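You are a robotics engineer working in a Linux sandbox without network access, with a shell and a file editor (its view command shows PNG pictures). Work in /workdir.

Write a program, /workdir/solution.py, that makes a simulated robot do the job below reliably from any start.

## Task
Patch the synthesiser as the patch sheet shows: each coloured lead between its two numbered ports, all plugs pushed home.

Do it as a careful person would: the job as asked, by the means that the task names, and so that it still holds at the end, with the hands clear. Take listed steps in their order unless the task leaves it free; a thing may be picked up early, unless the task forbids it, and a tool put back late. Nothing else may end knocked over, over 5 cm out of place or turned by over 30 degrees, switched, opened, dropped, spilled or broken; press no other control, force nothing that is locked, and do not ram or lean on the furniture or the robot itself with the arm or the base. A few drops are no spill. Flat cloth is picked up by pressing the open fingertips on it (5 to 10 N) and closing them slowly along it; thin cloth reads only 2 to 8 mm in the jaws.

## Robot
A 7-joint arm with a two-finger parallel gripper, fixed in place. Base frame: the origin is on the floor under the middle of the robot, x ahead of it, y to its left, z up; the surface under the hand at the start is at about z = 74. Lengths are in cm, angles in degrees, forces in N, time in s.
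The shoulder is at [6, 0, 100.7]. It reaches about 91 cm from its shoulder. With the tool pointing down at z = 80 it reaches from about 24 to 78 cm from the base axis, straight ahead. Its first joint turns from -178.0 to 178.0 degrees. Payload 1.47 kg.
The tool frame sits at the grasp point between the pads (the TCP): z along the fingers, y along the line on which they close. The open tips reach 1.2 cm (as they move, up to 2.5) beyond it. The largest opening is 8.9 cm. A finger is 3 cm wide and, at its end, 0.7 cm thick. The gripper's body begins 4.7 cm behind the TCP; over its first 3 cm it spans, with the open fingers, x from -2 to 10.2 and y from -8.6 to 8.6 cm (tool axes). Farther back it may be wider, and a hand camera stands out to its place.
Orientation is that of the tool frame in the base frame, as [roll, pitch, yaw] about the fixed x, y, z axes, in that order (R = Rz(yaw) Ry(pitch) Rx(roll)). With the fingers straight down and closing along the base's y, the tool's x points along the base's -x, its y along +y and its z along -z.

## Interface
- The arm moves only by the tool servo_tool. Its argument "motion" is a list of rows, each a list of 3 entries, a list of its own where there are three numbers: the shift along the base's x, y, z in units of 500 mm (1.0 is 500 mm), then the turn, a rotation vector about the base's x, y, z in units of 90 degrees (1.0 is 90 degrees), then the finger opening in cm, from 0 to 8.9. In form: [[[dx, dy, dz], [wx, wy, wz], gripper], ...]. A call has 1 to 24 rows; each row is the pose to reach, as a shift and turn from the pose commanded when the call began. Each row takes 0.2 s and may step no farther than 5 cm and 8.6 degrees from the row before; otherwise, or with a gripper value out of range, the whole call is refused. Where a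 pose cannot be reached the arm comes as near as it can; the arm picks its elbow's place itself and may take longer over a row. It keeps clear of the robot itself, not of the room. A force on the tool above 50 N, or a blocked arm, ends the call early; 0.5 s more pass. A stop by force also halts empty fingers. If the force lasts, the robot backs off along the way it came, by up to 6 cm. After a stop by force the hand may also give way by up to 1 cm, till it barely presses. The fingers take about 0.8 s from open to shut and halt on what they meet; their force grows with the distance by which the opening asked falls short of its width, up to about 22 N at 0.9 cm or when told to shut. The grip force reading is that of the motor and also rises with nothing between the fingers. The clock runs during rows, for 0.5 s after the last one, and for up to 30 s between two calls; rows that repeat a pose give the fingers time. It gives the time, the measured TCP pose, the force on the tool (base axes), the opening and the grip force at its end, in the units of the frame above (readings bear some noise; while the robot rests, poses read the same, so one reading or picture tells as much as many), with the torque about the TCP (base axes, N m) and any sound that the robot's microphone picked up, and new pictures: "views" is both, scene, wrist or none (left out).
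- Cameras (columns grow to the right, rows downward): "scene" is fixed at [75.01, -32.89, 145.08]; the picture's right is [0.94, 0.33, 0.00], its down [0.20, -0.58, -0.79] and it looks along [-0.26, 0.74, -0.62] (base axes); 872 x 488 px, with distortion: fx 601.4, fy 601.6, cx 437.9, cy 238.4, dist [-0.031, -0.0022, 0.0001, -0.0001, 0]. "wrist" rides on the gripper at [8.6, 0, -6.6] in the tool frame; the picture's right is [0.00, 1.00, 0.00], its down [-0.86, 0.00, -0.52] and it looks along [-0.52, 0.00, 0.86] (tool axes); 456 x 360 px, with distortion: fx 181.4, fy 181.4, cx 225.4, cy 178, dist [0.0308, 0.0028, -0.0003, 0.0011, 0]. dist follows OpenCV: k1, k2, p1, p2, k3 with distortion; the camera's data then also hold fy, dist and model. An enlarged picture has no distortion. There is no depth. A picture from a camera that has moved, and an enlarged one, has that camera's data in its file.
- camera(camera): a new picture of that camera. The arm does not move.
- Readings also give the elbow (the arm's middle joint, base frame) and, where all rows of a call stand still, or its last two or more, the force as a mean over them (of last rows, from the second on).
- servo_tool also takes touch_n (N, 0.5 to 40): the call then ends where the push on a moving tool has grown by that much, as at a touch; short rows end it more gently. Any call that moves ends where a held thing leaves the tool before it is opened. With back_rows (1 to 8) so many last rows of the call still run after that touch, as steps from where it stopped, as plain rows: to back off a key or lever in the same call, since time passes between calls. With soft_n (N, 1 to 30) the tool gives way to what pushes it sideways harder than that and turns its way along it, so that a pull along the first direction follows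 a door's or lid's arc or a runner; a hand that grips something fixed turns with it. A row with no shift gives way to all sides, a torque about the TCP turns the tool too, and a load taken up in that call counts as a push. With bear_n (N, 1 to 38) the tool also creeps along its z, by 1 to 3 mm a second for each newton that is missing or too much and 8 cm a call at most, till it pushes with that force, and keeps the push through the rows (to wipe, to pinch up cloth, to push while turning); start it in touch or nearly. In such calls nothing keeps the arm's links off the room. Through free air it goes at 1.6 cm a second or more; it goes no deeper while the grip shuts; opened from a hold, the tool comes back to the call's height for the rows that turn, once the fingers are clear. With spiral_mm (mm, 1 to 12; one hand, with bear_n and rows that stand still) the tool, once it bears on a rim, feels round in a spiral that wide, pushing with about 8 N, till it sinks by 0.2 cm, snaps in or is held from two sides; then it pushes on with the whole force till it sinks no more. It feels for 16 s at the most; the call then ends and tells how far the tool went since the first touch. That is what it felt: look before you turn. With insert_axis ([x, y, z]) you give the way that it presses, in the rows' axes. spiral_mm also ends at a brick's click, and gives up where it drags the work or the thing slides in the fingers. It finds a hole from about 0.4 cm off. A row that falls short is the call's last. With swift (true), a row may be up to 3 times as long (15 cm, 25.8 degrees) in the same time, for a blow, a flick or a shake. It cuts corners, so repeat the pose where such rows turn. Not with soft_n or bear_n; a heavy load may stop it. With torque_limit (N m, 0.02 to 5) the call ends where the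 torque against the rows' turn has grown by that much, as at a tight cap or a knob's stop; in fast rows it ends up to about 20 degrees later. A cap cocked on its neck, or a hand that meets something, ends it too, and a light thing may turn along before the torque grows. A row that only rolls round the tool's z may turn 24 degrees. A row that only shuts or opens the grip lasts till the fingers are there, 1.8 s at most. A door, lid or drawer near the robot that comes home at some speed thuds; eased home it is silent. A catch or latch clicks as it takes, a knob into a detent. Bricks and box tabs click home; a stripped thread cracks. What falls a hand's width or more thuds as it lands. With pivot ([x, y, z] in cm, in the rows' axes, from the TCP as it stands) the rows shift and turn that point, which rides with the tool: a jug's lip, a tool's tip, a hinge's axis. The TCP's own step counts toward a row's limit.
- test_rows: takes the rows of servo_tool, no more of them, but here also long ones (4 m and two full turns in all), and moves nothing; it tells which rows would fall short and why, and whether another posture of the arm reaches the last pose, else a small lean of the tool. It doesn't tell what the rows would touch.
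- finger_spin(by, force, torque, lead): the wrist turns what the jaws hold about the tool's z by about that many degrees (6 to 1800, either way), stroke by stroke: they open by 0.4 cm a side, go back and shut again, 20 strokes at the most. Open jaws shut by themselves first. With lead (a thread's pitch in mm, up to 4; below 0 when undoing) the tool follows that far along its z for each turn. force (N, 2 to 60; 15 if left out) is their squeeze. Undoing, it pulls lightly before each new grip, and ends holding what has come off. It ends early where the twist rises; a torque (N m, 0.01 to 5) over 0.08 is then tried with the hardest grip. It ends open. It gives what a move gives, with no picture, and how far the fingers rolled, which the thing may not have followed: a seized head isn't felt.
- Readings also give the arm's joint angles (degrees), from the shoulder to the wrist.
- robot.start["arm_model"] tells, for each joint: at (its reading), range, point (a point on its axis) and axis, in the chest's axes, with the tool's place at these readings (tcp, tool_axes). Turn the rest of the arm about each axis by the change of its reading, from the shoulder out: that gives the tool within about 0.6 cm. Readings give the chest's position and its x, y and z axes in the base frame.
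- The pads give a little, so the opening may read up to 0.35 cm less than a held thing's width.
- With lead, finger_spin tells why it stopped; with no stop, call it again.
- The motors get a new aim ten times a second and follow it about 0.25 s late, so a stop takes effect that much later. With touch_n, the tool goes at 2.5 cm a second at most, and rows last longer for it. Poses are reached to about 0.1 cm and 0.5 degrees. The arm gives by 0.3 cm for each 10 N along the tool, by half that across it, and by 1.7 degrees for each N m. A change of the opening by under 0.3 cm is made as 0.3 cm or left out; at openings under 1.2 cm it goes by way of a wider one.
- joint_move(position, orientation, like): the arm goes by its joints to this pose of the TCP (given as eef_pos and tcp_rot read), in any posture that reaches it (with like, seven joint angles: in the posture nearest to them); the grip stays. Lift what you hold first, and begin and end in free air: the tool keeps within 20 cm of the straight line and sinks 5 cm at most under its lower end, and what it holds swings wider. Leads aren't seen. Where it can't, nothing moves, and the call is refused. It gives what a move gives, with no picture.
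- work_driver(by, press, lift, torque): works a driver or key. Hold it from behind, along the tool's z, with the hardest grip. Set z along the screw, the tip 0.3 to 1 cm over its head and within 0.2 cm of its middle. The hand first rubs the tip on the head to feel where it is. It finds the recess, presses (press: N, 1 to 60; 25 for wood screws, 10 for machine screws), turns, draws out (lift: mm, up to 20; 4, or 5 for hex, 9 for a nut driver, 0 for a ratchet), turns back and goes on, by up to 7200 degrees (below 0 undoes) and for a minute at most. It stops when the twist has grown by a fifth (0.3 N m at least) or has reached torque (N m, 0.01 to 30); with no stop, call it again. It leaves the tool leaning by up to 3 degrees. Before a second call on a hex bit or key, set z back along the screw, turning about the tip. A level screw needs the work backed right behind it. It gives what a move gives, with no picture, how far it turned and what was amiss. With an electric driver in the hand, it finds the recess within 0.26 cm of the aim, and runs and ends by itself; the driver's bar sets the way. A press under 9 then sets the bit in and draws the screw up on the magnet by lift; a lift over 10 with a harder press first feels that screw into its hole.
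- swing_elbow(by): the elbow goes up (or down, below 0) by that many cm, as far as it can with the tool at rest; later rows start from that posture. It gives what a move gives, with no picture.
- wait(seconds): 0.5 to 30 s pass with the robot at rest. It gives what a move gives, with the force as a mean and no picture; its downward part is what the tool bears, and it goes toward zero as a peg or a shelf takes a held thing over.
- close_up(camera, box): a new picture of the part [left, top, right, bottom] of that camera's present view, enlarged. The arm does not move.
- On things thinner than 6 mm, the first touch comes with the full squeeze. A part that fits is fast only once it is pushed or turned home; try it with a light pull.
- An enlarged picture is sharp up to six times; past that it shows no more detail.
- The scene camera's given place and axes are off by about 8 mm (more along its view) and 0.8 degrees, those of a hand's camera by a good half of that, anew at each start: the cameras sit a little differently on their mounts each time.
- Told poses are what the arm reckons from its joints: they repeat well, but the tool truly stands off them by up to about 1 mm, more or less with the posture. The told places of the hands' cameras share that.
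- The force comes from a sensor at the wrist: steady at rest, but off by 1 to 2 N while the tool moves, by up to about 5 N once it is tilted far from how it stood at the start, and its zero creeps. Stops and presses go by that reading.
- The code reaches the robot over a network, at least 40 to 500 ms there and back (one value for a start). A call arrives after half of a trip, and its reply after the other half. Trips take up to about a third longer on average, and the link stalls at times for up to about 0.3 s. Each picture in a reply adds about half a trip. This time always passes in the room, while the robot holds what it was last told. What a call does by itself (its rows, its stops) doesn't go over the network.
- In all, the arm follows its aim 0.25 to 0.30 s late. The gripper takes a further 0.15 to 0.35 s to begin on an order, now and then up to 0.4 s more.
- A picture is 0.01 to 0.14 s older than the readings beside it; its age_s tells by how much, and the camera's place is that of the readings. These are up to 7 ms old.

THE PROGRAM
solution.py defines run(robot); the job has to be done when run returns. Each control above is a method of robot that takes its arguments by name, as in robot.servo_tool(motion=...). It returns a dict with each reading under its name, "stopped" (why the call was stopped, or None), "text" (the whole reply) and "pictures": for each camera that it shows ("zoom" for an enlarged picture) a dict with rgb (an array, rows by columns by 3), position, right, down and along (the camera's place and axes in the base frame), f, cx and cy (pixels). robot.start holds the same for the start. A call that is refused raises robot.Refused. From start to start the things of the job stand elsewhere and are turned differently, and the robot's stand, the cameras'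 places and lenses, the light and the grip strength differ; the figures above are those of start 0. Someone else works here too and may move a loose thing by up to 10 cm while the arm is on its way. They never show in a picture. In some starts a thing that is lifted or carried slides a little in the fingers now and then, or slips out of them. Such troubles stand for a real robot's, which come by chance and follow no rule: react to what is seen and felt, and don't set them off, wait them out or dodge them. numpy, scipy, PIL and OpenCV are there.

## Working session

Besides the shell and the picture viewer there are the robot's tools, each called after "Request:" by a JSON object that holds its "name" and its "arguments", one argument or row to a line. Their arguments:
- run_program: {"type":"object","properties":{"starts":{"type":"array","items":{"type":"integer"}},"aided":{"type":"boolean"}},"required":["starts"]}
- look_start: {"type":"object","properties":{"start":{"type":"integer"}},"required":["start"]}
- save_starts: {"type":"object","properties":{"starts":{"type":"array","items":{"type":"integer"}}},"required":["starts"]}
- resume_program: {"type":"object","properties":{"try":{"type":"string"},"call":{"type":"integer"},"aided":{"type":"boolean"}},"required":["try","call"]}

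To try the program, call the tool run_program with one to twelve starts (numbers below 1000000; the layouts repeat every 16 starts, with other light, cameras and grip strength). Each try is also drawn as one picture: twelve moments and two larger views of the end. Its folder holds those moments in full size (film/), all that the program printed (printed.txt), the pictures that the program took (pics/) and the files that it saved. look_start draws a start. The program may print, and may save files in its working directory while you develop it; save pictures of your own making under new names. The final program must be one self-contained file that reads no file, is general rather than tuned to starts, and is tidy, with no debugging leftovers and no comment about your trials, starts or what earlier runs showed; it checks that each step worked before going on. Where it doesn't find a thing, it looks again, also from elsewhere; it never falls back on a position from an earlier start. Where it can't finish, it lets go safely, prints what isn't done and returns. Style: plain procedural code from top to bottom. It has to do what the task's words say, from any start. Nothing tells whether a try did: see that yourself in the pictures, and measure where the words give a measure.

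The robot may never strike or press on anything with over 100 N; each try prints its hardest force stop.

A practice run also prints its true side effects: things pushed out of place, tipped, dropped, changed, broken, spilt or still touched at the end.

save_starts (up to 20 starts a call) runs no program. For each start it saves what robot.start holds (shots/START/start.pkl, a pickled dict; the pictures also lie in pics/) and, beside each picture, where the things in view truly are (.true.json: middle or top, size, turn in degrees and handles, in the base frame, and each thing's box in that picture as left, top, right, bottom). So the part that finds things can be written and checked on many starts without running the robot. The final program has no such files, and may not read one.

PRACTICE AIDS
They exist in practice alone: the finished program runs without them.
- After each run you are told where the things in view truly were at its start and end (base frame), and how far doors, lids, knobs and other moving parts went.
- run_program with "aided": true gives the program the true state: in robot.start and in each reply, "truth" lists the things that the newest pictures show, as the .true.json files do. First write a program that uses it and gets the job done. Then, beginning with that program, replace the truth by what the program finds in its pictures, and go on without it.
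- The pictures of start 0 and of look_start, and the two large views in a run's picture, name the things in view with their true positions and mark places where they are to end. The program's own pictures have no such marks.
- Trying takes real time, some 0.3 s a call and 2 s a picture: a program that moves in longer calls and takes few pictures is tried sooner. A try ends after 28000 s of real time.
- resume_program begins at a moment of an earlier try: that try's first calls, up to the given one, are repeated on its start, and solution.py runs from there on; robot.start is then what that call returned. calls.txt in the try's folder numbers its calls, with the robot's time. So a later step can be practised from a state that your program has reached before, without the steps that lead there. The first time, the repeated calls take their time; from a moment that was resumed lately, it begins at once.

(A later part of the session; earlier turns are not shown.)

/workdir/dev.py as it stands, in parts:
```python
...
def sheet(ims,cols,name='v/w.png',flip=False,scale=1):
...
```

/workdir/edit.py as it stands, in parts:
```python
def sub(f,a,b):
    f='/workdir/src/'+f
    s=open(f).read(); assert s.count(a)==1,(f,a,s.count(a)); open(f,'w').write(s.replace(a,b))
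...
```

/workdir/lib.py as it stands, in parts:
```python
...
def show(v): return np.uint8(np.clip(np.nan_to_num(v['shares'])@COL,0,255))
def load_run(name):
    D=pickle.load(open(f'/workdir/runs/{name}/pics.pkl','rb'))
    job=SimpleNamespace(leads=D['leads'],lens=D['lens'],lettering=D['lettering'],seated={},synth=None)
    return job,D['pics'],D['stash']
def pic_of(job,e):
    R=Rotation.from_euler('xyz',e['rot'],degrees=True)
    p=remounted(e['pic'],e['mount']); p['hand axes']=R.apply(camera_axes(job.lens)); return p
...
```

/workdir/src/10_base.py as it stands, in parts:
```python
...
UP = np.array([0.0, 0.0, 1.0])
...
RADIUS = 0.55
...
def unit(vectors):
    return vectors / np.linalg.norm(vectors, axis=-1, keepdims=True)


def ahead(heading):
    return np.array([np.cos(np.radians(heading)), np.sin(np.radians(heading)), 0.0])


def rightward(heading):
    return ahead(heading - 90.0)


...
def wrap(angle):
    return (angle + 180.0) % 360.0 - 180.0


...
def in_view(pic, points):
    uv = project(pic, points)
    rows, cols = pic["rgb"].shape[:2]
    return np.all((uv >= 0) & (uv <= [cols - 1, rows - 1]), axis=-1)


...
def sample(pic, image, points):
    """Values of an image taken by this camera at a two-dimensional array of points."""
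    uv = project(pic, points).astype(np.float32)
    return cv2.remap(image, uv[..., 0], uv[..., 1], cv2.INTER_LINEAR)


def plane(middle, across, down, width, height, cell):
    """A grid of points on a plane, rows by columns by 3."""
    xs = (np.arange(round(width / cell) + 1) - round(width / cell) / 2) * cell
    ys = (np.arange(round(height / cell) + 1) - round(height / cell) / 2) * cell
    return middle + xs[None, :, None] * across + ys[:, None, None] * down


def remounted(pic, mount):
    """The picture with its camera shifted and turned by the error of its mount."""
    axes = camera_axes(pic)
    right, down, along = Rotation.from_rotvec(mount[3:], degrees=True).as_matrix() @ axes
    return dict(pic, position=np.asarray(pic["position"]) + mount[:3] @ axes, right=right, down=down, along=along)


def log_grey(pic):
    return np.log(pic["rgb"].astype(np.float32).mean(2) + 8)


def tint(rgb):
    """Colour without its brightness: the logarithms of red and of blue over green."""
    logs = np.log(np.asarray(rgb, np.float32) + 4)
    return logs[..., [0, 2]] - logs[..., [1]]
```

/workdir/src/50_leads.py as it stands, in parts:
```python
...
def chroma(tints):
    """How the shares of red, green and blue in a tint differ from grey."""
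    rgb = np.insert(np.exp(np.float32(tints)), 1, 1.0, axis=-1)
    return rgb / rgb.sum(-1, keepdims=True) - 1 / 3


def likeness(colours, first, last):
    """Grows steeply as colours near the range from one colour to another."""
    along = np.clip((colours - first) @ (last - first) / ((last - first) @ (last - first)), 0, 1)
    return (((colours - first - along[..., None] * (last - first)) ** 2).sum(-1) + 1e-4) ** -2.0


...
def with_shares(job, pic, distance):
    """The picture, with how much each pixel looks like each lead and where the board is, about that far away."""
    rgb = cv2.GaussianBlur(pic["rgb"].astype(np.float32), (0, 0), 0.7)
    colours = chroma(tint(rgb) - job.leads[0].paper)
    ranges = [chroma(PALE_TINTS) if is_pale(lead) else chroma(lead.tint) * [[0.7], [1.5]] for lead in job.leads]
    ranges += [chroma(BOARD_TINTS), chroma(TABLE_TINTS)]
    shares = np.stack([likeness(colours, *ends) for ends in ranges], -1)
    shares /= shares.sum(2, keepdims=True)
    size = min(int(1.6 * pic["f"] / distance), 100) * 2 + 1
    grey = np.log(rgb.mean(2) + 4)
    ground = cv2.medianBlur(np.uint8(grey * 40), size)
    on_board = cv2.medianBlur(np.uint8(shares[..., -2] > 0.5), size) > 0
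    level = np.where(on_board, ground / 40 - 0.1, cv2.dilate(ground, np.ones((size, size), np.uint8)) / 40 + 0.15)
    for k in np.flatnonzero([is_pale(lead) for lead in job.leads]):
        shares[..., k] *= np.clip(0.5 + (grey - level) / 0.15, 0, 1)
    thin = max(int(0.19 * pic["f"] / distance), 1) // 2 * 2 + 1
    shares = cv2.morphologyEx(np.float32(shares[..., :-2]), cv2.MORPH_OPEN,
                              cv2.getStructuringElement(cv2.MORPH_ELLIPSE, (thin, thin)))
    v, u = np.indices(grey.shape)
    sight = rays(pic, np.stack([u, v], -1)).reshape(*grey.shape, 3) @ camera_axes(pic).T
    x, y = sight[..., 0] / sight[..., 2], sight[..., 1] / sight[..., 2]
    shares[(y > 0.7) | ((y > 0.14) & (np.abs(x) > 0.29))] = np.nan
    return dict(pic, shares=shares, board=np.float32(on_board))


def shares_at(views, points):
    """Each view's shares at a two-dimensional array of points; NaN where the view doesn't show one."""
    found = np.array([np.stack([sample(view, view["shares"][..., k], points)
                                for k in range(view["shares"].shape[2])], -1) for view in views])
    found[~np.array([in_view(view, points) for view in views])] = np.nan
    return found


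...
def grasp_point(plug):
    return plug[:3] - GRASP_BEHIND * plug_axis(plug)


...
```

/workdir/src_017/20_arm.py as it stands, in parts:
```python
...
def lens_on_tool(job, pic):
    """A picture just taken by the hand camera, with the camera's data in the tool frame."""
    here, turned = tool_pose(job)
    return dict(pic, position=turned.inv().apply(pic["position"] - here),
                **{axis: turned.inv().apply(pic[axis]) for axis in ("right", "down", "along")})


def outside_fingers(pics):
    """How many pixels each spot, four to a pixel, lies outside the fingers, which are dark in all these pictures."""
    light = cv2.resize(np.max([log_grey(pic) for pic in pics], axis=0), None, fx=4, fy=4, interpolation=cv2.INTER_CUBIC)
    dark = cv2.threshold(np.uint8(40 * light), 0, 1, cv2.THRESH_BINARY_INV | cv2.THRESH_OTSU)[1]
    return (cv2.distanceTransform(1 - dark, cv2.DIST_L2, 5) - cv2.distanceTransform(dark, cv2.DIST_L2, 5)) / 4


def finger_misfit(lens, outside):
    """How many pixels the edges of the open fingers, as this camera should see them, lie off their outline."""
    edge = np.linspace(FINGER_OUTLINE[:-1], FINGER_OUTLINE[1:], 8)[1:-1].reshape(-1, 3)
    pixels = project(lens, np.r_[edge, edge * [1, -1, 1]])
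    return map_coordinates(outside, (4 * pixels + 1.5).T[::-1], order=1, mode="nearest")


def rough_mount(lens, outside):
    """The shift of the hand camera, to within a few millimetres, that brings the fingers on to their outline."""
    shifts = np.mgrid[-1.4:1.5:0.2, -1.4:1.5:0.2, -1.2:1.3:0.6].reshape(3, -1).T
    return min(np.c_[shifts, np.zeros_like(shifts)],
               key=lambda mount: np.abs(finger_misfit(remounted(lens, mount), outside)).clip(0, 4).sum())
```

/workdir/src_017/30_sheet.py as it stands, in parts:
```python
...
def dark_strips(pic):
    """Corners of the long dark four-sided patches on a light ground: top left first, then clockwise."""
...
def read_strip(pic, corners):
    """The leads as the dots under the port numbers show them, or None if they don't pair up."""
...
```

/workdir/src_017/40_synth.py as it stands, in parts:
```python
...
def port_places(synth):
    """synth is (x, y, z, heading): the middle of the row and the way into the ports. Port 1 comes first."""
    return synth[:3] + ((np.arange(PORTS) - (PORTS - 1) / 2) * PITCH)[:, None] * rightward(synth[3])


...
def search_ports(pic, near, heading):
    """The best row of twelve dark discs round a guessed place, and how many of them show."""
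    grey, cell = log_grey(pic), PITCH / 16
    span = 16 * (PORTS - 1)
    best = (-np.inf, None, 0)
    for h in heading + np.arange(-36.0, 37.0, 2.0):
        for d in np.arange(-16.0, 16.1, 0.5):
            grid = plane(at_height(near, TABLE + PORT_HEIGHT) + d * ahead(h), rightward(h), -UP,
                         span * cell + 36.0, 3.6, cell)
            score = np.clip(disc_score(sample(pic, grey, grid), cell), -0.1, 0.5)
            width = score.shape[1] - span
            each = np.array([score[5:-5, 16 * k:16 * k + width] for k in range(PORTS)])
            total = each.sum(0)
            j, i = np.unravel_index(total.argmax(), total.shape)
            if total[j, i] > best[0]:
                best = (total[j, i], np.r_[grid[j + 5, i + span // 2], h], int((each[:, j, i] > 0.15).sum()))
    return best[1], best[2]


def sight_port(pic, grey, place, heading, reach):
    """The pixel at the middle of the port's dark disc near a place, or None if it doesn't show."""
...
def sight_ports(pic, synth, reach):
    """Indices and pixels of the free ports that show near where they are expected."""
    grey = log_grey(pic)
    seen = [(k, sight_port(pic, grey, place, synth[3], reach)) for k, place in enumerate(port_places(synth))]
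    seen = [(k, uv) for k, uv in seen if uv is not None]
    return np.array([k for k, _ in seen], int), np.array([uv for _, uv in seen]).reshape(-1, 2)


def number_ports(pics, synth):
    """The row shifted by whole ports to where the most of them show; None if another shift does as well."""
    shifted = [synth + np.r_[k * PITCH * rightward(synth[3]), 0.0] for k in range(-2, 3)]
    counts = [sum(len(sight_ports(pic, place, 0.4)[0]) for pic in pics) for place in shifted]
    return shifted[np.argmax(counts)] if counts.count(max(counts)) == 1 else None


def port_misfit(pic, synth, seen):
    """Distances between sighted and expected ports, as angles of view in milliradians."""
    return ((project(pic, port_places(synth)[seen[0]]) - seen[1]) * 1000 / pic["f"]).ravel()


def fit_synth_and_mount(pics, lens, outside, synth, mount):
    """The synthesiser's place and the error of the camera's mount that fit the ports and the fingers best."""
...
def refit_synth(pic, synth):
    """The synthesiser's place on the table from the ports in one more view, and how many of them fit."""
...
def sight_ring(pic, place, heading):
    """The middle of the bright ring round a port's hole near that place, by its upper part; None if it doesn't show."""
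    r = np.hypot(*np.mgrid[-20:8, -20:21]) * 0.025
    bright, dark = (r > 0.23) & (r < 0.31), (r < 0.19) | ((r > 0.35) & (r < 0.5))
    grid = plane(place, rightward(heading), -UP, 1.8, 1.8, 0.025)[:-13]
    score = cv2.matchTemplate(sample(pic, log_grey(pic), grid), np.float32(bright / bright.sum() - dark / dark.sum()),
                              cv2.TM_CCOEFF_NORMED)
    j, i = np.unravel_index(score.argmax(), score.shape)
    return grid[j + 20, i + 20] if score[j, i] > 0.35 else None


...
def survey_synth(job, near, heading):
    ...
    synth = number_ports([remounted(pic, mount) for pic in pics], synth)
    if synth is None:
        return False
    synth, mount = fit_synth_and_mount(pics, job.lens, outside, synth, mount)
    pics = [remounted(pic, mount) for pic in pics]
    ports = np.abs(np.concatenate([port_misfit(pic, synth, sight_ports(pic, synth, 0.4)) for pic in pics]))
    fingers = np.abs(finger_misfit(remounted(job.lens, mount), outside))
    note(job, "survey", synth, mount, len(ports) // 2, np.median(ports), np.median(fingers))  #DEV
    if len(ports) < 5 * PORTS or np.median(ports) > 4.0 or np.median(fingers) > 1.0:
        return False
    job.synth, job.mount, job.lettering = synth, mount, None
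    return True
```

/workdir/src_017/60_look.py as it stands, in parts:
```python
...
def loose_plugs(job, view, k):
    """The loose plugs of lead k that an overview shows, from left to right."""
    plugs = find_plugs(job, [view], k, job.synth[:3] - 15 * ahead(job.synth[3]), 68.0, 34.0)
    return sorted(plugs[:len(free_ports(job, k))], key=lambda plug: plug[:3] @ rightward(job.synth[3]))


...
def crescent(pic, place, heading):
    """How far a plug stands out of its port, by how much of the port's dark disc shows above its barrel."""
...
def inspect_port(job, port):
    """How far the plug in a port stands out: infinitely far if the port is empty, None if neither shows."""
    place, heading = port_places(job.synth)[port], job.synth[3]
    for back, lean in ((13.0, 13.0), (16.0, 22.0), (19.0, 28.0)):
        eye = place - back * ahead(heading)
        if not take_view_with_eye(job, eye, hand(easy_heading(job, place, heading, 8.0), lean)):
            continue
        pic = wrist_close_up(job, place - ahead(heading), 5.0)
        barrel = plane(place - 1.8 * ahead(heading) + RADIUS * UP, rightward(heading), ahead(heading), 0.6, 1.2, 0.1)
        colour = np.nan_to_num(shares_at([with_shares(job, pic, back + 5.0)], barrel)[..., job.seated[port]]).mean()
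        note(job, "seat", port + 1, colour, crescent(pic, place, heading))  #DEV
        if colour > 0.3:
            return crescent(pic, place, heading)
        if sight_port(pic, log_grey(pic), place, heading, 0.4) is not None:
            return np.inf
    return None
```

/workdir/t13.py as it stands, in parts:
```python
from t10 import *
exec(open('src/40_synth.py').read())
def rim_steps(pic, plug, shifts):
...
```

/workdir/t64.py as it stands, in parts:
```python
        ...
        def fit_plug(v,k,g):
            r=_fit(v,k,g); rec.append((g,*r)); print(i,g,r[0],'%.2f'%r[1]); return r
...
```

```bash
cd /workdir && grep -B1 -E ' seat ' runs/017_start170/out.txt | grep -v '^--' | paste - - | sed 's/  */ /g' | cut -c1-100; grep -E ' order ' runs/017_start170/out.txt | cut -c1-200 | head -8; cat > t68.py <<'E'
from lib import *
import os
# brightness of overviews across runs
for d in sorted(glob.glob('/workdir/runs/01[5-7]_start*')):
    job,P,S=load_run(os.path.basename(d))
    ov=[e for e in P if e['by']=='overview']
    if not ov: continue
    im=ov[0]['pic']['rgb']; print(os.path.basename(d),np.percentile(im.max(2),[50,90,99]),'sat %.3f'%(im.max(2)>250).mean(), job.leads and job.leads[0].paper)
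E
python3 t68.py
```

```text
 390.9 pic 41 inspect_port	 390.9 seat 2 1.00 0.00
 483.3 pic 48 inspect_port	 483.3 seat 5 1.00 0.01
 581.1 pic 55 inspect_port	 581.1 seat 4 0.61 0.00
 673.7 pic 62 inspect_port	 673.7 seat 8 0.94 0.00
 761.9 pic 69 inspect_port	 761.9 seat 11 0.53 0.00
 852.3 pic 76 inspect_port	 852.3 seat 10 0.87 0.00
1041.0 pic 94 inspect_port	1041.0 seat 6 1.00 0.02
1132.7 pic 101 inspect_port	1132.7 seat 12 1.00 0.00
1930.2 pic 200 inspect_port	1930.2 seat 2 1.00 0.00
1932.2 pic 201 inspect_port	1932.2 seat 4 0.95 0.00
1934.0 pic 202 inspect_port	1934.0 seat 5 1.00 0.00
1935.9 pic 203 inspect_port	1935.9 seat 6 1.00 0.00
1937.9 pic 204 inspect_port	1937.9 seat 8 0.75 0.00
1939.9 pic 205 inspect_port	1939.9 seat 10 0.73 0.00
1941.7 pic 206 inspect_port	1941.7 seat 11 0.57 0.00
1943.6 pic 207 inspect_port	1943.6 seat 12 1.00 0.00
  36.4 order [pink blue orange white purple] {'blue': 2, 'orange': 2, 'purple': 2, 'pink': 2, 'white': 2}
 110.3 order [pink blue orange white purple] {'blue': 2, 'orange': 2, 'purple': 2, 'pink': 2, 'white': 2}
 185.4 order [pink blue orange white purple] {'blue': 2, 'orange': 2, 'purple': 2, 'pink': 2, 'white': 2}
 228.7 order [pink blue orange white purple] {'blue': 2, 'orange': 2, 'purple': 2, 'pink': 2, 'white': 2}
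 287.5 order [blue orange white purple pink] {'blue': 2, 'orange': 2, 'purple': 2, 'pink': 0, 'white': 2}
 483.3 order [orange white purple pink] {'orange': 2, 'purple': 2, 'pink': 0, 'white': 2}
 673.7 order [white purple pink] {'purple': 2, 'pink': 2, 'white': 2}
 852.3 order [purple pink] {'purple': 2, 'pink': 2}
015_start26 [105. 148. 170.] sat 0.000 [ 0.13 -0.23]
015_start30 [ 84. 120. 138.] sat 0.000 [ 0.13 -0.23]
015_start42 [108. 154. 183.] sat 0.000 [ 0.13 -0.2 ]
015_start46 [ 97. 136. 156.] sat 0.000 [ 0.09 -0.2 ]
016_start160 [ 84. 123. 145.] sat 0.000 [ 0.09 -0.21]
016_start161 [105. 149. 171.] sat 0.000 [ 0.13 -0.21]
016_start162 [132. 187. 216.] sat 0.001 [ 0.15 -0.25]
016_start163 [106. 146. 173.] sat 0.000 [ 0.11 -0.22]
016_start164 [ 90. 128. 145.] sat 0.000 [ 0.13 -0.22]
016_start165 [113. 170. 203.] sat 0.000 [ 0.12 -0.25]
016_start166 [ 95. 130. 143.] sat 0.000 [ 0.08 -0.18]
016_start167 [ 88. 123. 146.] sat 0.000 [ 0.13 -0.22]
016_start168 [ 80. 117. 137.] sat 0.000 [ 0.1  -0.22]
016_start169 [ 89. 124. 143.] sat 0.000 [ 0.07 -0.18]
016_start171 [104. 152. 184.] sat 0.001 [ 0.09 -0.18]
016_start175 [111. 162. 184.] sat 0.000 [ 0.19 -0.29]
017_start161 [106. 150. 173.] sat 0.000 [ 0.13 -0.21]
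017_start170 [132. 185. 217.] sat 0.000 [ 0.11 -0.24]
017_start172 [ 96. 143. 175.] sat 0.000 [ 0.08 -0.17]
017_start173 [109. 156. 180.] sat 0.000 [ 0.1  -0.19]
017_start174 [141. 209. 243.] sat 0.005 [ 0.08 -0.2 ]
```

```bash
cd /workdir && cat > t69.py <<'E'
from lib import *
note=lambda *a:None
job,P,S=load_run('017_start170'); ims=[]
seat={41:1,48:4,55:3,62:7,69:10,76:9,94:5,101:11,201:3,204:7,205:9,206:10}
for g in (1.0,1.2,1.4):
    out=[]
    for i,port in seat.items():
        e=P[i]; pic=pic_of(job,e); pic['rgb']=np.uint8(np.clip(pic['rgb']*g,0,255)); sy=e['synth']; place,heading=port_places(sy)[port],sy[3]
        barrel = plane(place - 1.8 * ahead(heading) + RADIUS * UP, rightward(heading), ahead(heading), 0.6, 1.2, 0.1)
        v=with_shares(job, pic, 18.0); sh=np.nan_to_num(shares_at([v], barrel))
        out.append('%d: %.2f/%.2f c%.2f %s'%(port+1,sh[..., e['seated'][port]].mean(),sh.sum(-1).mean(),crescent(pic,place,heading),sight_port(pic,log_grey(pic),place,heading,0.4) is not None))
        if i in (55,69,204,206) and g<1.3: ims+=[pic['rgb'][::-1,::-1],show(v)[::-1,::-1]]
    print(g,out)
dev.sheet(ims,4,scale=0.7)
E
python3 t69.py
```

```text
1.0 ['2: 1.00/1.00 c0.00 True', '5: 1.00/1.00 c0.01 True', '4: 0.61/0.61 c0.00 True', '8: 0.94/0.94 c0.00 True', '11: 0.53/0.53 c0.00 False', '10: 0.87/0.87 c0.00 False', '6: 1.00/1.00 c0.02 True', '12: 1.00/1.00 c0.00 True', '4: 0.95/0.95 c0.00 False', '8: 0.75/0.75 c0.00 True', '10: 0.73/0.73 c0.00 False', '11: 0.57/0.57 c0.00 False']
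1.2 ['2: 1.00/1.00 c0.00 True', '5: 1.00/1.00 c0.01 True', '4: 0.28/0.28 c0.00 True', '8: 0.28/0.28 c0.00 True', '11: 0.33/0.52 c0.00 False', '10: 0.50/0.51 c0.00 False', '6: 1.00/1.00 c0.02 True', '12: 1.00/1.00 c0.00 True', '4: 0.39/0.39 c0.00 False', '8: 0.27/0.27 c0.00 True', '10: 0.42/0.53 c0.00 False', '11: 0.33/0.52 c0.00 False']
1.4 ['2: 1.00/1.00 c0.00 True', '5: 1.00/1.00 c0.01 True', '4: 0.22/0.24 c0.00 True', '8: 0.20/0.21 c0.00 True', '11: 0.26/0.70 c0.00 False', '10: 0.30/0.59 c0.00 False', '6: 1.00/1.00 c0.02 True', '12: 1.00/1.00 c0.00 True', '4: 0.29/0.29 c0.00 False', '8: 0.21/0.22 c0.00 True', '10: 0.29/0.69 c0.00 False', '11: 0.27/0.71 c0.00 False']
```

View /workdir/v/w.png

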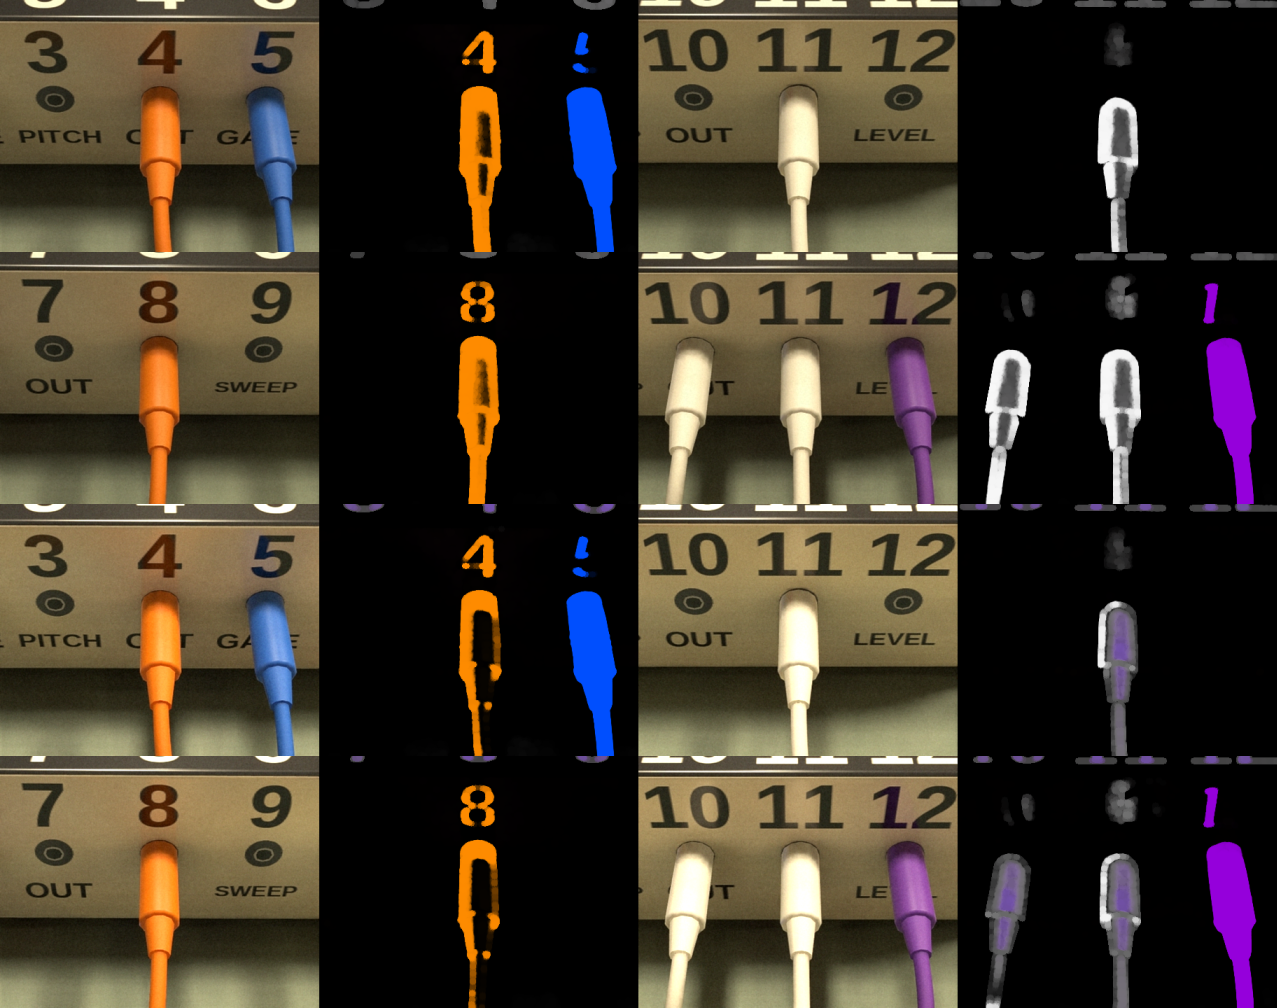

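```bash
cd /workdir && cat > t70.py <<'E'
from lib import *
import os,re
note=lambda *a:None
def ring_score(pic, place, heading):
    r = np.hypot(*np.mgrid[-20:8, -20:21]) * 0.025
    bright, dark = (r > 0.23) & (r < 0.31), (r < 0.19) | ((r > 0.35) & (r < 0.5))
    grid = plane(place, rightward(heading), -UP, 1.8, 1.8, 0.025)[:-13]
    return cv2.matchTemplate(sample(pic, log_grey(pic), grid), np.float32(bright / bright.sum() - dark / dark.sum()), cv2.TM_CCOEFF_NORMED).max()
full,empty,colE,colF=[],[],[],[]
for d in sorted(glob.glob('/workdir/runs/01[5-7]_start*')):
    job,P,S=load_run(os.path.basename(d))
    if job.leads is None: continue
    for i,e in enumerate(P):
        if e['by']!='inspect_port': continue
        pic=pic_of(job,e); sy=e['synth']
        for port,place in enumerate(port_places(sy)):
            if in_view(pic,place+1.0*np.array([rightward(sy[3]),-rightward(sy[3]),UP,-UP])).all():
                (full if port in e['seated'] else empty).append((ring_score(pic,place,sy[3]),os.path.basename(d),i,port+1))
full.sort();empty.sort()
print(len(full),full[-5:]);print(len(empty),empty[:8],np.percentile([e[0] for e in empty],[1,5,50]))
E
cat > t71.py <<'E'
from t64 import *
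for run in sys.argv[1:]:
    job,P,S=load_run(run)
    for i,e in enumerate(S):
        if e['what']!='grasp' or e['clock']>1150: continue
        name={(3, 7): "orange", (9, 10): "white", (1, 4): "blue", (6, 8): "pink", (5, 11): "purple"}[job.leads[e['k']].ports]
        if name not in('orange','white','pink'): continue
        job.synth=e['synth']; job.seated=e['seated']; pt=grasp_point(e['plug']); out=[]
        for g in (1.15,1.3):
            views=[]
            for j in e['views']:
                p=pic_of(job,P[j]); p['rgb']=np.uint8(np.clip(p['rgb']*g,0,255)); views.append(with_shares(job,p,np.linalg.norm(pt-p['position'])))
            pl,q=fit_plug(views,e['k'],e['plug']+[0.1,0.1,0.1,3,0])
            out.append('q %.2f d %.2f h %.0f'%(q,np.linalg.norm(grasp_point(pl)-pt),wrap(pl[3]-e['plug'][3])))
        print(run,i,name,out,flush=True)
E
export OMP_NUM_THREADS=1 OPENBLAS_NUM_THREADS=1; python3 t70.py & python3 t71.py 017_start170 017_start174 016_start162; wait
```

```text
017_start170 0 pink ['q 0.99 d 0.00 h -0', 'q 0.91 d 0.01 h 0']
017_start170 1 pink ['q 0.97 d 0.01 h -0', 'q 0.87 d 0.02 h 0']
877 [(np.float32(0.25857666), '016_start160', 32, 11), (np.float32(0.2587865), '016_start160', 91, 10), (np.float32(0.26192918), '016_start160', 90, 10), (np.float32(0.26711348), '016_start165', 39, 11), (np.float32(0.27255142), '016_start166', 81, 4)]
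286 [(np.float32(0.5576391), '016_start175', 18, 3), (np.float32(0.55921555), '016_start175', 83, 3), (np.float32(0.5606346), '017_start172', 95, 3), (np.float32(0.5623922), '016_start175', 53, 8), (np.float32(0.5633602), '016_start175', 67, 3), (np.float32(0.5655069), '015_start46', 46, 8), (np.float32(0.56711566), '016_start175', 39, 9), (np.float32(0.56814635), '017_start172', 18, 6)] [0.56 0.57 0.63]
017_start170 2 pink ['q 0.98 d 0.01 h -0', 'q 0.87 d 0.01 h 0']
017_start170 3 pink ['q 0.98 d 0.01 h -0', 'q 0.89 d 0.01 h 0']
017_start170 7 orange ['q 0.64 d 0.11 h 0', 'q 0.37 d 0.58 h 16']
017_start170 8 orange ['q 0.86 d 0.41 h 4', 'q 0.74 d 0.45 h 5']
017_start170 9 white ['q 0.51 d 0.05 h 0', 'q 0.43 d 0.13 h 1']
017_start170 10 white ['q 0.56 d 0.12 h 0', 'q 0.41 d 0.15 h 0']
017_start174 2 white ['q 0.92 d 0.00 h -0', 'q 0.74 d 0.01 h 0']
017_start174 3 white ['q 0.94 d 0.00 h 0', 'q 0.75 d 0.02 h 0']
017_start174 4 pink ['q 1.00 d 0.00 h 0', 'q 0.97 d 0.00 h 0']
017_start174 5 pink ['q 0.95 d 0.01 h -0', 'q 0.94 d 0.01 h -0']
017_start174 6 orange ['q 0.98 d 0.00 h 0', 'q 0.96 d 0.01 h -0']
017_start174 7 orange ['q 0.93 d 0.00 h -0', 'q 0.89 d 0.03 h 0']
016_start162 0 white ['q 0.83 d 0.01 h -0', 'q 0.56 d 0.06 h 1']
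016_start162 1 white ['q 0.71 d 0.01 h -0', 'q 0.51 d 0.15 h -1']
016_start162 2 pink ['q 0.99 d 0.00 h 0', 'q 0.95 d 0.00 h 0']
016_start162 3 pink ['q 1.00 d 0.00 h -0', 'q 0.99 d 0.00 h -0']
016_start162 6 orange ['q 0.92 d 0.03 h -0', 'q 0.78 d 0.02 h -0']
016_start162 7 orange ['q 0.99 d 0.00 h -0', 'q 0.90 d 0.03 h 0']
016_start162 8 orange ['q 0.98 d 0.00 h 0', 'q 0.80 d 0.04 h 0']
```

```bash
cd /workdir && cat > /tmp/e.py <<'E'
from edit import *
sub('50_leads.py','''    """The picture, with how much each pixel looks like each lead and where the board is, about that far away."""
    rgb = cv2.GaussianBlur(pic["rgb"].astype(np.float32), (0, 0), 0.7)
    colours = chroma(tint(rgb) - job.leads[0].paper)
''','''    """The picture, with how much each pixel looks like each lead and where the board is, about that far away.

    A channel that is overexposed may truly be brighter, red more so than green."""
    rgb = cv2.GaussianBlur(pic["rgb"].astype(np.float32), (0, 0), 0.7)
    excess = np.clip((rgb - 240) / 10, 0, 1) * np.float32([1.0, 0.5, 0.0])
    colours = chroma([tint(rgb * (1 + more * excess)) - job.leads[0].paper for more in (0.0, 0.12, 0.25, 0.45)])
''')
sub('50_leads.py','likeness(colours, *ends) for ends','likeness(colours, *ends).max(0) for ends')
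sub('60_look.py','''        if colour > 0.3:
            return crescent(pic, place, heading)
        if sight_port(pic, log_grey(pic), place, heading, 0.4) is not None:
            return np.inf
''','''        if sight_ring(pic, place, heading) is not None:
            return np.inf
        if colour > 0.2:
            return crescent(pic, place, heading)
''')
sub('40_synth.py','if score[j, i] > 0.35 else None','if score[j, i] > 0.38 else None')
E
PYTHONPATH=. python3 /tmp/e.py; export OMP_NUM_THREADS=1 OPENBLAS_NUM_THREADS=1; sed -i 's/for g in (1.15,1.3)/for g in (1.0,1.15,1.3)/' t71.py; python3 t69.py & python3 t71.py 017_start170 017_start174 016_start162; wait
```

```text
017_start170 0 pink ['q 1.00 d 0.00 h -0', 'q 1.00 d 0.00 h 0', 'q 1.00 d 0.00 h -0']
017_start170 1 pink ['q 1.00 d 0.01 h -0', 'q 1.00 d 0.01 h -0', 'q 1.00 d 0.01 h -0']
1.0 ['2: 1.00/1.00 c0.00 True', '5: 1.00/1.00 c0.01 True', '4: 0.92/0.92 c0.00 True', '8: 0.97/0.97 c0.00 True', '11: 0.88/0.88 c0.00 False', '10: 0.87/0.87 c0.00 False', '6: 1.00/1.00 c0.02 True', '12: 1.00/1.00 c0.00 True', '4: 0.98/0.98 c0.00 False', '8: 0.96/0.96 c0.00 True', '10: 0.90/0.91 c0.00 False', '11: 0.88/0.89 c0.00 False']
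1.2 ['2: 1.00/1.00 c0.00 True', '5: 1.00/1.00 c0.01 True', '4: 0.52/0.52 c0.00 True', '8: 0.69/0.69 c0.00 True', '11: 0.92/0.93 c0.00 False', '10: 0.91/0.91 c0.00 False', '6: 1.00/1.00 c0.02 True', '12: 1.00/1.00 c0.00 True', '4: 0.75/0.75 c0.00 False', '8: 0.59/0.59 c0.00 True', '10: 0.93/0.93 c0.00 False', '11: 0.93/0.93 c0.00 False']
1.4 ['2: 1.00/1.00 c0.00 True', '5: 1.00/1.00 c0.01 True', '4: 0.51/0.51 c0.00 True', '8: 0.60/0.60 c0.00 True', '11: 0.96/0.96 c0.00 False', '10: 0.93/0.94 c0.00 False', '6: 1.00/1.00 c0.02 True', '12: 1.00/1.00 c0.00 True', '4: 0.69/0.69 c0.00 False', '8: 0.51/0.51 c0.00 True', '10: 0.96/0.96 c0.00 False', '11: 0.96/0.96 c0.00 False']
017_start170 2 pink ['q 0.99 d 0.01 h -0', 'q 0.99 d 0.01 h -0', 'q 0.99 d 0.01 h 0']
017_start170 3 pink ['q 0.99 d 0.01 h -0', 'q 0.99 d 0.01 h -0', 'q 0.99 d 0.01 h 0']
017_start170 7 orange ['q 0.99 d 0.00 h -0', 'q 0.83 d 0.02 h 0', 'q 0.72 d 0.03 h 0']
017_start170 8 orange ['q 0.98 d 0.02 h -0', 'q 0.90 d 0.04 h 0', 'q 0.80 d 0.08 h 0']
017_start170 9 white ['q 0.93 d 0.01 h -0', 'q 0.85 d 0.02 h 0', 'q 0.92 d 0.01 h 0']
017_start170 10 white ['q 0.88 d 0.08 h 0', 'q 0.85 d 0.08 h 0', 'q 0.86 d 0.10 h 0']
017_start174 2 white ['q 0.96 d 0.00 h -0', 'q 0.95 d 0.00 h -0', 'q 0.94 d 0.01 h -0']
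017_start174 3 white ['q 0.96 d 0.00 h 0', 'q 0.95 d 0.00 h 0', 'q 0.94 d 0.01 h -0']
017_start174 4 pink ['q 1.00 d 0.00 h 0', 'q 1.00 d 0.00 h 0', 'q 1.00 d 0.00 h 0']
017_start174 5 pink ['q 0.95 d 0.01 h -0', 'q 0.95 d 0.01 h -0', 'q 0.95 d 0.01 h -0']
017_start174 6 orange ['q 0.98 d 0.00 h 0', 'q 0.98 d 0.00 h 0', 'q 0.97 d 0.00 h 0']
017_start174 7 orange ['q 0.93 d 0.00 h -0', 'q 0.93 d 0.00 h -0', 'q 0.92 d 0.01 h -0']
016_start162 0 white ['q 0.97 d 0.00 h 0', 'q 0.93 d 0.00 h -0', 'q 0.75 d 0.02 h 0']
016_start162 1 white ['q 0.93 d 0.03 h -0', 'q 0.84 d 0.03 h -0', 'q 0.76 d 0.06 h -0']
016_start162 2 pink ['q 1.00 d 0.00 h -0', 'q 1.00 d 0.00 h 0', 'q 1.00 d 0.00 h 0']
016_start162 3 pink ['q 1.00 d 0.00 h -0', 'q 1.00 d 0.00 h -0', 'q 1.00 d 0.00 h -0']
016_start162 6 orange ['q 0.91 d 0.03 h -0', 'q 0.92 d 0.03 h -0', 'q 0.85 d 0.03 h -0']
016_start162 7 orange ['q 0.99 d 0.00 h -0', 'q 0.99 d 0.00 h -0', 'q 0.95 d 0.01 h -0']
016_start162 8 orange ['q 1.00 d 0.01 h 0', 'q 0.99 d 0.01 h 0', 'q 0.91 d 0.02 h 0']
```

```bash
cd /workdir && cat > t72.py <<'E'
from lib import *
import os
note=lambda *a:None
rng=np.random.default_rng(0)
def pert(rgb,kind):
    x=rgb.astype(np.float32)
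    if kind=='bright': x=x*1.25
    if kind=='dark': x=x*0.7+rng.normal(0,2.0,x.shape)
    if kind=='warm': x=x*[1.12,1.03,0.9]
    if kind=='cold': x=x*[0.92,1.0,1.15]
    if kind=='soft': x=cv2.GaussianBlur(x,(0,0),0.8)+rng.normal(0,3.0,x.shape)
    return np.uint8(np.clip(x,0,255))
runs=sorted(glob.glob('/workdir/runs/01[67]_start*'))[int(sys.argv[1])::2]
for d in runs:
    job,P,S=load_run(os.path.basename(d))
    if job.leads is None: continue
    ports0=[l.ports for l in job.leads]
    sheet=[e for e in P if e['by']=='read_sheet']; ov=[e for e in P if e['by']=='overview'][0]; out=[]
    for kind in ('bright','dark','warm','cold','soft'):
        pic=pic_of(job,sheet[0]); pic['rgb']=pert(pic['rgb'],kind); wide=len(list(dark_strips(pic)))
        zoom=pic_of(job,sheet[1]); zoom['rgb']=pert(zoom['rgb'],kind)
        R=[r for r in (read_strip(zoom,c) for c in dark_strips(zoom)) if r]
        good=[r for r in R if [l.ports for l in r]==ports0]
        if not good: out.append('%s NOSHEET %d'%(kind,len(R))); continue
        job.leads=good[len(good)//2]; job.synth=ov['synth']; job.seated={}
        pic=pic_of(job,ov); pic['rgb']=pert(pic['rgb'],kind); v=with_shares(job,pic,29.)
        n=''.join(str(len(loose_plugs(job,v,k))) for k in range(5))
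        out.append('%s %d %d/%d %s p%d'%(kind,wide,len(good),len(R),n,refit_synth(pic,job.synth)[1]))
    print(os.path.basename(d),' | '.join(out),flush=True)
E
export OMP_NUM_THREADS=1 OPENBLAS_NUM_THREADS=1; python3 t72.py 0 > /tmp/a.txt 2>&1 & python3 t72.py 1 > /tmp/b.txt 2>&1; wait; cat /tmp/a.txt /tmp/b.txt
```

```text
016_start160 bright 10 7/7 22222 p12 | dark 9 6/6 22222 p12 | warm 7 7/7 22222 p12 | cold 9 7/7 22222 p12 | soft 7 7/7 22222 p12
016_start162 bright 11 7/7 22222 p12 | dark 7 6/6 22222 p12 | warm 7 7/7 22222 p12 | cold 10 7/7 22222 p12 | soft 6 3/3 22222 p12
016_start164 bright 12 6/6 22222 p12 | dark 10 5/5 22222 p12 | warm 12 7/7 22222 p12 | cold 9 7/7 22222 p12 | soft 9 6/6 22222 p12
016_start166 bright 10 6/6 22222 p12 | dark 10 6/6 22222 p12 | warm 12 6/6 22222 p12 | cold 13 6/6 22222 p12 | soft 12 5/5 22222 p12
016_start168 bright 10 7/7 22222 p12 | dark 4 6/6 22222 p12 | warm 10 7/7 22222 p12 | cold 6 7/7 22222 p12 | soft 9 6/6 22222 p12
016_start171 bright 6 5/5 22222 p12 | dark 10 5/5 22222 p12 | warm 11 4/4 22222 p12 | cold 6 4/4 22222 p12 | soft 10 5/5 22222 p12
017_start161 bright 16 7/7 22222 p12 | dark 13 7/7 22222 p12 | warm 12 7/7 22222 p12 | cold 13 7/7 22222 p12 | soft 15 7/7 22222 p12
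017_start172 bright 16 5/5 22222 p12 | dark 12 5/5 22222 p12 | warm 15 5/5 22222 p12 | cold 15 5/5 22222 p12 | soft 11 6/6 22222 p12
    twins 0.77
    twins 0.77
    twins 0.78
    twins 0.74
017_start174 bright 13 6/6 22222 p12 | dark 12 6/6 22222 p12 | warm 13 6/6 22222 p12 | cold 11 6/6 22222 p12 | soft 7 5/5 22222 p12
016_start161 bright 10 7/7 22222 p12 | dark 10 7/7 22222 p12 | warm 8 7/7 22222 p12 | cold 10 7/7 22222 p12 | soft 10 6/6 22222 p12
016_start163 bright 11 7/7 22222 p12 | dark 11 7/7 22222 p12 | warm 9 6/6 22222 p12 | cold 10 6/6 22222 p12 | soft 6 6/6 22222 p12
016_start165 bright 11 8/8 22222 p12 | dark 8 8/8 22222 p12 | warm 10 8/8 22222 p12 | cold 10 8/8 22222 p12 | soft 11 7/7 22222 p12
016_start167 bright 14 5/5 22222 p12 | dark 13 6/6 22222 p12 | warm 13 5/5 22222 p12 | cold 14 5/5 22222 p12 | soft 11 5/5 22222 p12
016_start169 bright 7 8/8 22222 p12 | dark 6 8/8 22222 p12 | warm 6 8/8 22222 p12 | cold 5 8/8 22222 p12 | soft 5 8/8 22222 p12
    twins 0.74
016_start175 bright 14 5/5 22222 p12 | dark 13 4/4 22222 p12 | warm 12 4/4 22222 p12 | cold 10 5/5 22222 p12 | soft 9 7/7 22222 p12
    twins 0.77
017_start170 bright 8 8/8 22222 p12 | dark 6 8/8 22222 p12 | warm 6 8/8 22222 p12 | cold 6 8/8 22222 p12 | soft 7 6/6 22222 p12
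017_start173 bright 9 6/6 22222 p12 | dark 7 6/6 22222 p12 | warm 8 6/6 22222 p12 | cold 8 6/6 22222 p12 | soft 9 7/7 22222 p12
```

```bash
cd /workdir && cat t52.py
```

```text
from t48 import *
g,X=pickle.load(open('fingfit2.pkl','rb'))
def err(a,b,p): return a['position']+((p-b['position'])@camera_axes(b).T)@camera_axes(a)-p
rng=np.random.default_rng(int(sys.argv[1])); E=[]
for run in list(X)+['161b']:
    r=run if run!='161b' else '016_start161'
    W=[e for e in F[r]['pics'] if e['by']=='survey_synth']; W=W[9:18] if run=='161b' else W[:9]
    extra=np.zeros(6)
    if int(sys.argv[1]):   # make the mount error a large random one
        m=rng.normal(0,1,6); m=np.r_[unit(m[:3])*1.1,unit(m[3:])*0.9]; extra=X[r][4:10]-m
    pics=[remounted(e['pic'],extra) for e in W]
    job=SimpleNamespace(last=dict(eef_pos=W[0]['pos'],tcp_rot=W[0]['rot']))
    lens=lens_on_tool(job,pics[0]); t=time.time()
    syn=C[r][0]; s0,c=search_ports(pics[0],syn[:3]+[1,2,0],syn[3]+3)
    out=outside_fingers([p for p in pics if p['f']<200])
    m=rough_mount(lens,out); s0=search_ports(remounted(pics[0],m),s0[:3],s0[3])[0]
    if run=='161b': pics=pics[:3]
    s,m=fit_synth_and_mount(pics,lens,out,s0,m)
    s=number_ports([remounted(p,m) for p in pics],s)
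    if s is None: print(run,'NONE',c,m); continue
    s,m=fit_synth_and_mount(pics,lens,out,s,m)
    ports=np.abs(np.concatenate([port_misfit(remounted(p,m),s,sight_ports(remounted(p,m),s,.4)) for p in pics])); fing=np.abs(finger_misfit(remounted(lens,m),out))
    L=dict(lens); L['position'],(L['right'],L['down'],L['along'])=lens_of(r)
    a,b=remounted(remounted(L,extra),m),remounted(L,X[r][4:10])
    e=np.r_[err(a,b,np.array([0,0,2.5])),err(a,b,np.array([-1,0,12.]))]; E.append(e)
    if abs(e).max()>0.08 or np.median(ports)>1 or np.median(fing)>0.45 or '161' in run: print(run[-3:],c,s,len(ports)//2,'%.2f %.2f'%(np.median(ports),np.median(fing)),e,'%.0fs'%(time.time()-t))
E=np.array(E); print(len(E),'rms',np.sqrt((E**2).mean(0)),'max',abs(E).max(0))
```

```bash
cd /workdir && cat > t73.py <<'E'
from lib import *
import os
note=lambda *a:None
rng=np.random.default_rng(0)
def pert(rgb,kind):
    x=rgb.astype(np.float32)
    if kind=='bright': x=x*1.25
    if kind=='dark': x=x*0.7+rng.normal(0,2.0,x.shape)
    if kind=='soft': x=cv2.GaussianBlur(x,(0,0),0.8)+rng.normal(0,3.0,x.shape)
    return np.uint8(np.clip(x,0,255))
for d in (sorted(glob.glob('/workdir/runs/017_start*'))+['/workdir/runs/016_start%d'%s for s in (160,168,175)])[int(sys.argv[1])::2]:
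    job,P,S=load_run(os.path.basename(d)); W=[e for e in P if e['by']=='survey_synth']; syn=[e for e in P if e['by']=='overview'][0]['synth']; out=[]; m0=None
    for kind in ('same','bright','dark','soft'):
        pics=[dict(e['pic'],rgb=pert(e['pic']['rgb'],kind)) for e in W]
        lens=lens_on_tool(SimpleNamespace(last=dict(eef_pos=W[0]['pos'],tcp_rot=W[0]['rot'])),pics[0])
        s0,c=search_ports(pics[0],syn[:3]+[1,2,0],syn[3]+3)
        o=outside_fingers([p for p in pics if p['f']<200]); m=rough_mount(lens,o); s0=search_ports(remounted(pics[0],m),s0[:3],s0[3])[0]
        if '161' in d: pics=pics[:5]
        s,m=fit_synth_and_mount(pics,lens,o,s0,m); s=number_ports([remounted(p,m) for p in pics],s)
        if s is None: out.append(kind+' NONE'); continue
        s,m=fit_synth_and_mount(pics,lens,o,s,m)
        ports=np.abs(np.concatenate([port_misfit(remounted(p,m),s,sight_ports(remounted(p,m),s,.4)) for p in pics])); fing=np.abs(finger_misfit(remounted(lens,m),o))
        if m0 is None: m0=m
        out.append('%s c%d n%d %.1f %.2f dm %.2f'%(kind,c,len(ports)//2,np.median(ports),np.median(fing),np.abs(m-m0)[:3].max()))
    print(os.path.basename(d),' | '.join(out),flush=True)
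E
export OMP_NUM_THREADS=1 OPENBLAS_NUM_THREADS=1; python3 t73.py 0 > /tmp/a.txt 2>&1 & python3 t73.py 1 > /tmp/b.txt 2>&1; wait; cat /tmp/a.txt /tmp/b.txt
```

```text
017_start161 same c11 n47 4.0 0.32 dm 0.00 | bright c11 n47 3.8 0.32 dm 0.07 | dark c11 n46 2.8 0.27 dm 0.07 | soft c11 n46 3.5 0.34 dm 0.03
017_start172 same c8 n83 0.8 0.29 dm 0.00 | bright c8 n83 0.7 0.30 dm 0.02 | dark c8 n83 0.7 0.28 dm 0.02 | soft c8 n83 0.8 0.29 dm 0.04
017_start174 same c11 n86 0.7 0.28 dm 0.00 | bright c11 n86 0.7 0.30 dm 0.02 | dark c11 n86 0.7 0.30 dm 0.01 | soft c10 n86 0.7 0.24 dm 0.02
016_start168 same c12 n83 0.9 0.25 dm 0.00 | bright c12 n83 0.9 0.30 dm 0.02 | dark c12 n83 0.9 0.29 dm 0.02 | soft c12 n83 0.9 0.36 dm 0.03
017_start170 same c12 n84 0.8 0.30 dm 0.00 | bright c12 n84 0.7 0.28 dm 0.02 | dark c12 n84 0.7 0.30 dm 0.04 | soft c12 n84 0.8 0.37 dm 0.01
017_start173 same c12 n87 1.0 0.32 dm 0.00 | bright c12 n88 0.9 0.39 dm 0.07 | dark c12 n87 0.9 0.35 dm 0.04 | soft c12 n86 1.1 0.39 dm 0.03
016_start160 same c12 n86 0.5 0.18 dm 0.00 | bright c12 n86 0.6 0.26 dm 0.01 | dark c12 n86 0.5 0.24 dm 0.01 | soft c12 n86 0.6 0.32 dm 0.02
016_start175 same c12 n87 1.0 0.30 dm 0.00 | bright c12 n87 0.9 0.31 dm 0.02 | dark c12 n87 1.0 0.32 dm 0.01 | soft c12 n87 0.9 0.29 dm 0.03
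```

```bash
cd /workdir && cat > /tmp/e.py <<'E'
from edit import *
sub('40_synth.py','span * cell + 36.0, 3.6, cell)','span * cell + 36.0, 6.2, cell)')
sub('40_synth.py','np.median(ports) > 4.0','np.median(ports) > 6.0')
E
PYTHONPATH=. python3 /tmp/e.py; cat > t74.py <<'E'
from lib import *
import os
rng=np.random.default_rng(1)
for d in sorted(glob.glob('/workdir/runs/01[67]_start*'))[int(sys.argv[1])::2]:
    job,P,S=load_run(os.path.basename(d)); W=[e for e in P if e['by']=='survey_synth']; ov=[e for e in P if e['by']=='overview'][0]; syn=ov['synth']; out=[]
    for m in (np.zeros(6),ov['mount']+[0,0,1.8,0,0,0],ov['mount']+[0,0,-1.8,0,0,0],ov['mount']+np.r_[unit(rng.normal(0,1,3))*1.5,unit(rng.normal(0,1,3))*1.2]):
        t=time.time(); s0,c=search_ports(remounted(W[0]['pic'],m),syn[:3]+[1,2,0],syn[3]+3); out.append('c%d d%.1f'%(c,np.linalg.norm(s0[:3]-syn[:3])))
    print(os.path.basename(d),out,'%.0fs'%(time.time()-t),flush=True)
E
export OMP_NUM_THREADS=1 OPENBLAS_NUM_THREADS=1; python3 t74.py 0 > /tmp/a.txt 2>&1 & python3 t74.py 1 > /tmp/b.txt 2>&1; wait; cat /tmp/a.txt /tmp/b.txt
```

```text
016_start160 ['c11 d0.5', 'c11 d3.7', 'c11 d1.7', 'c10 d6.2'] 2s
016_start162 ['c12 d0.5', 'c12 d1.9', 'c12 d1.7', 'c12 d1.8'] 2s
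016_start164 ['c12 d0.5', 'c12 d1.8', 'c10 d3.7', 'c12 d1.7'] 2s
016_start166 ['c11 d0.7', 'c11 d1.8', 'c11 d1.8', 'c12 d2.1'] 2s
016_start168 ['c12 d0.4', 'c12 d1.7', 'c11 d3.5', 'c12 d2.1'] 1s
016_start171 ['c10 d3.4', 'c11 d1.7', 'c12 d1.9', 'c12 d1.2'] 1s
017_start161 ['c12 d0.4', 'c11 d2.0', 'c11 d1.6', 'c12 d1.5'] 2s
017_start172 ['c12 d1.8', 'c12 d2.0', 'c11 d3.5', 'c12 d1.3'] 2s
017_start174 ['c10 d3.8', 'c11 d1.8', 'c12 d1.8', 'c12 d1.0'] 2s
016_start161 ['c11 d1.3', 'c11 d1.5', 'c12 d2.2', 'c12 d1.1'] 2s
016_start163 ['c12 d0.5', 'c12 d1.8', 'c12 d1.8', 'c12 d1.6'] 2s
016_start165 ['c12 d0.3', 'c11 d3.3', 'c11 d2.2', 'c12 d1.7'] 2s
016_start167 ['c12 d1.1', 'c12 d1.3', 'c12 d1.7', 'c11 d2.1'] 2s
016_start169 ['c12 d1.1', 'c11 d1.5', 'c11 d1.6', 'c12 d2.2'] 2s
016_start175 ['c12 d1.1', 'c12 d2.0', 'c11 d1.8', 'c12 d1.1'] 1s
017_start170 ['c12 d0.2', 'c11 d1.9', 'c12 d1.8', 'c11 d3.7'] 2s
017_start173 ['c11 d0.4', 'c10 d3.7', 'c12 d1.6', 'c10 d3.5'] 2s
```

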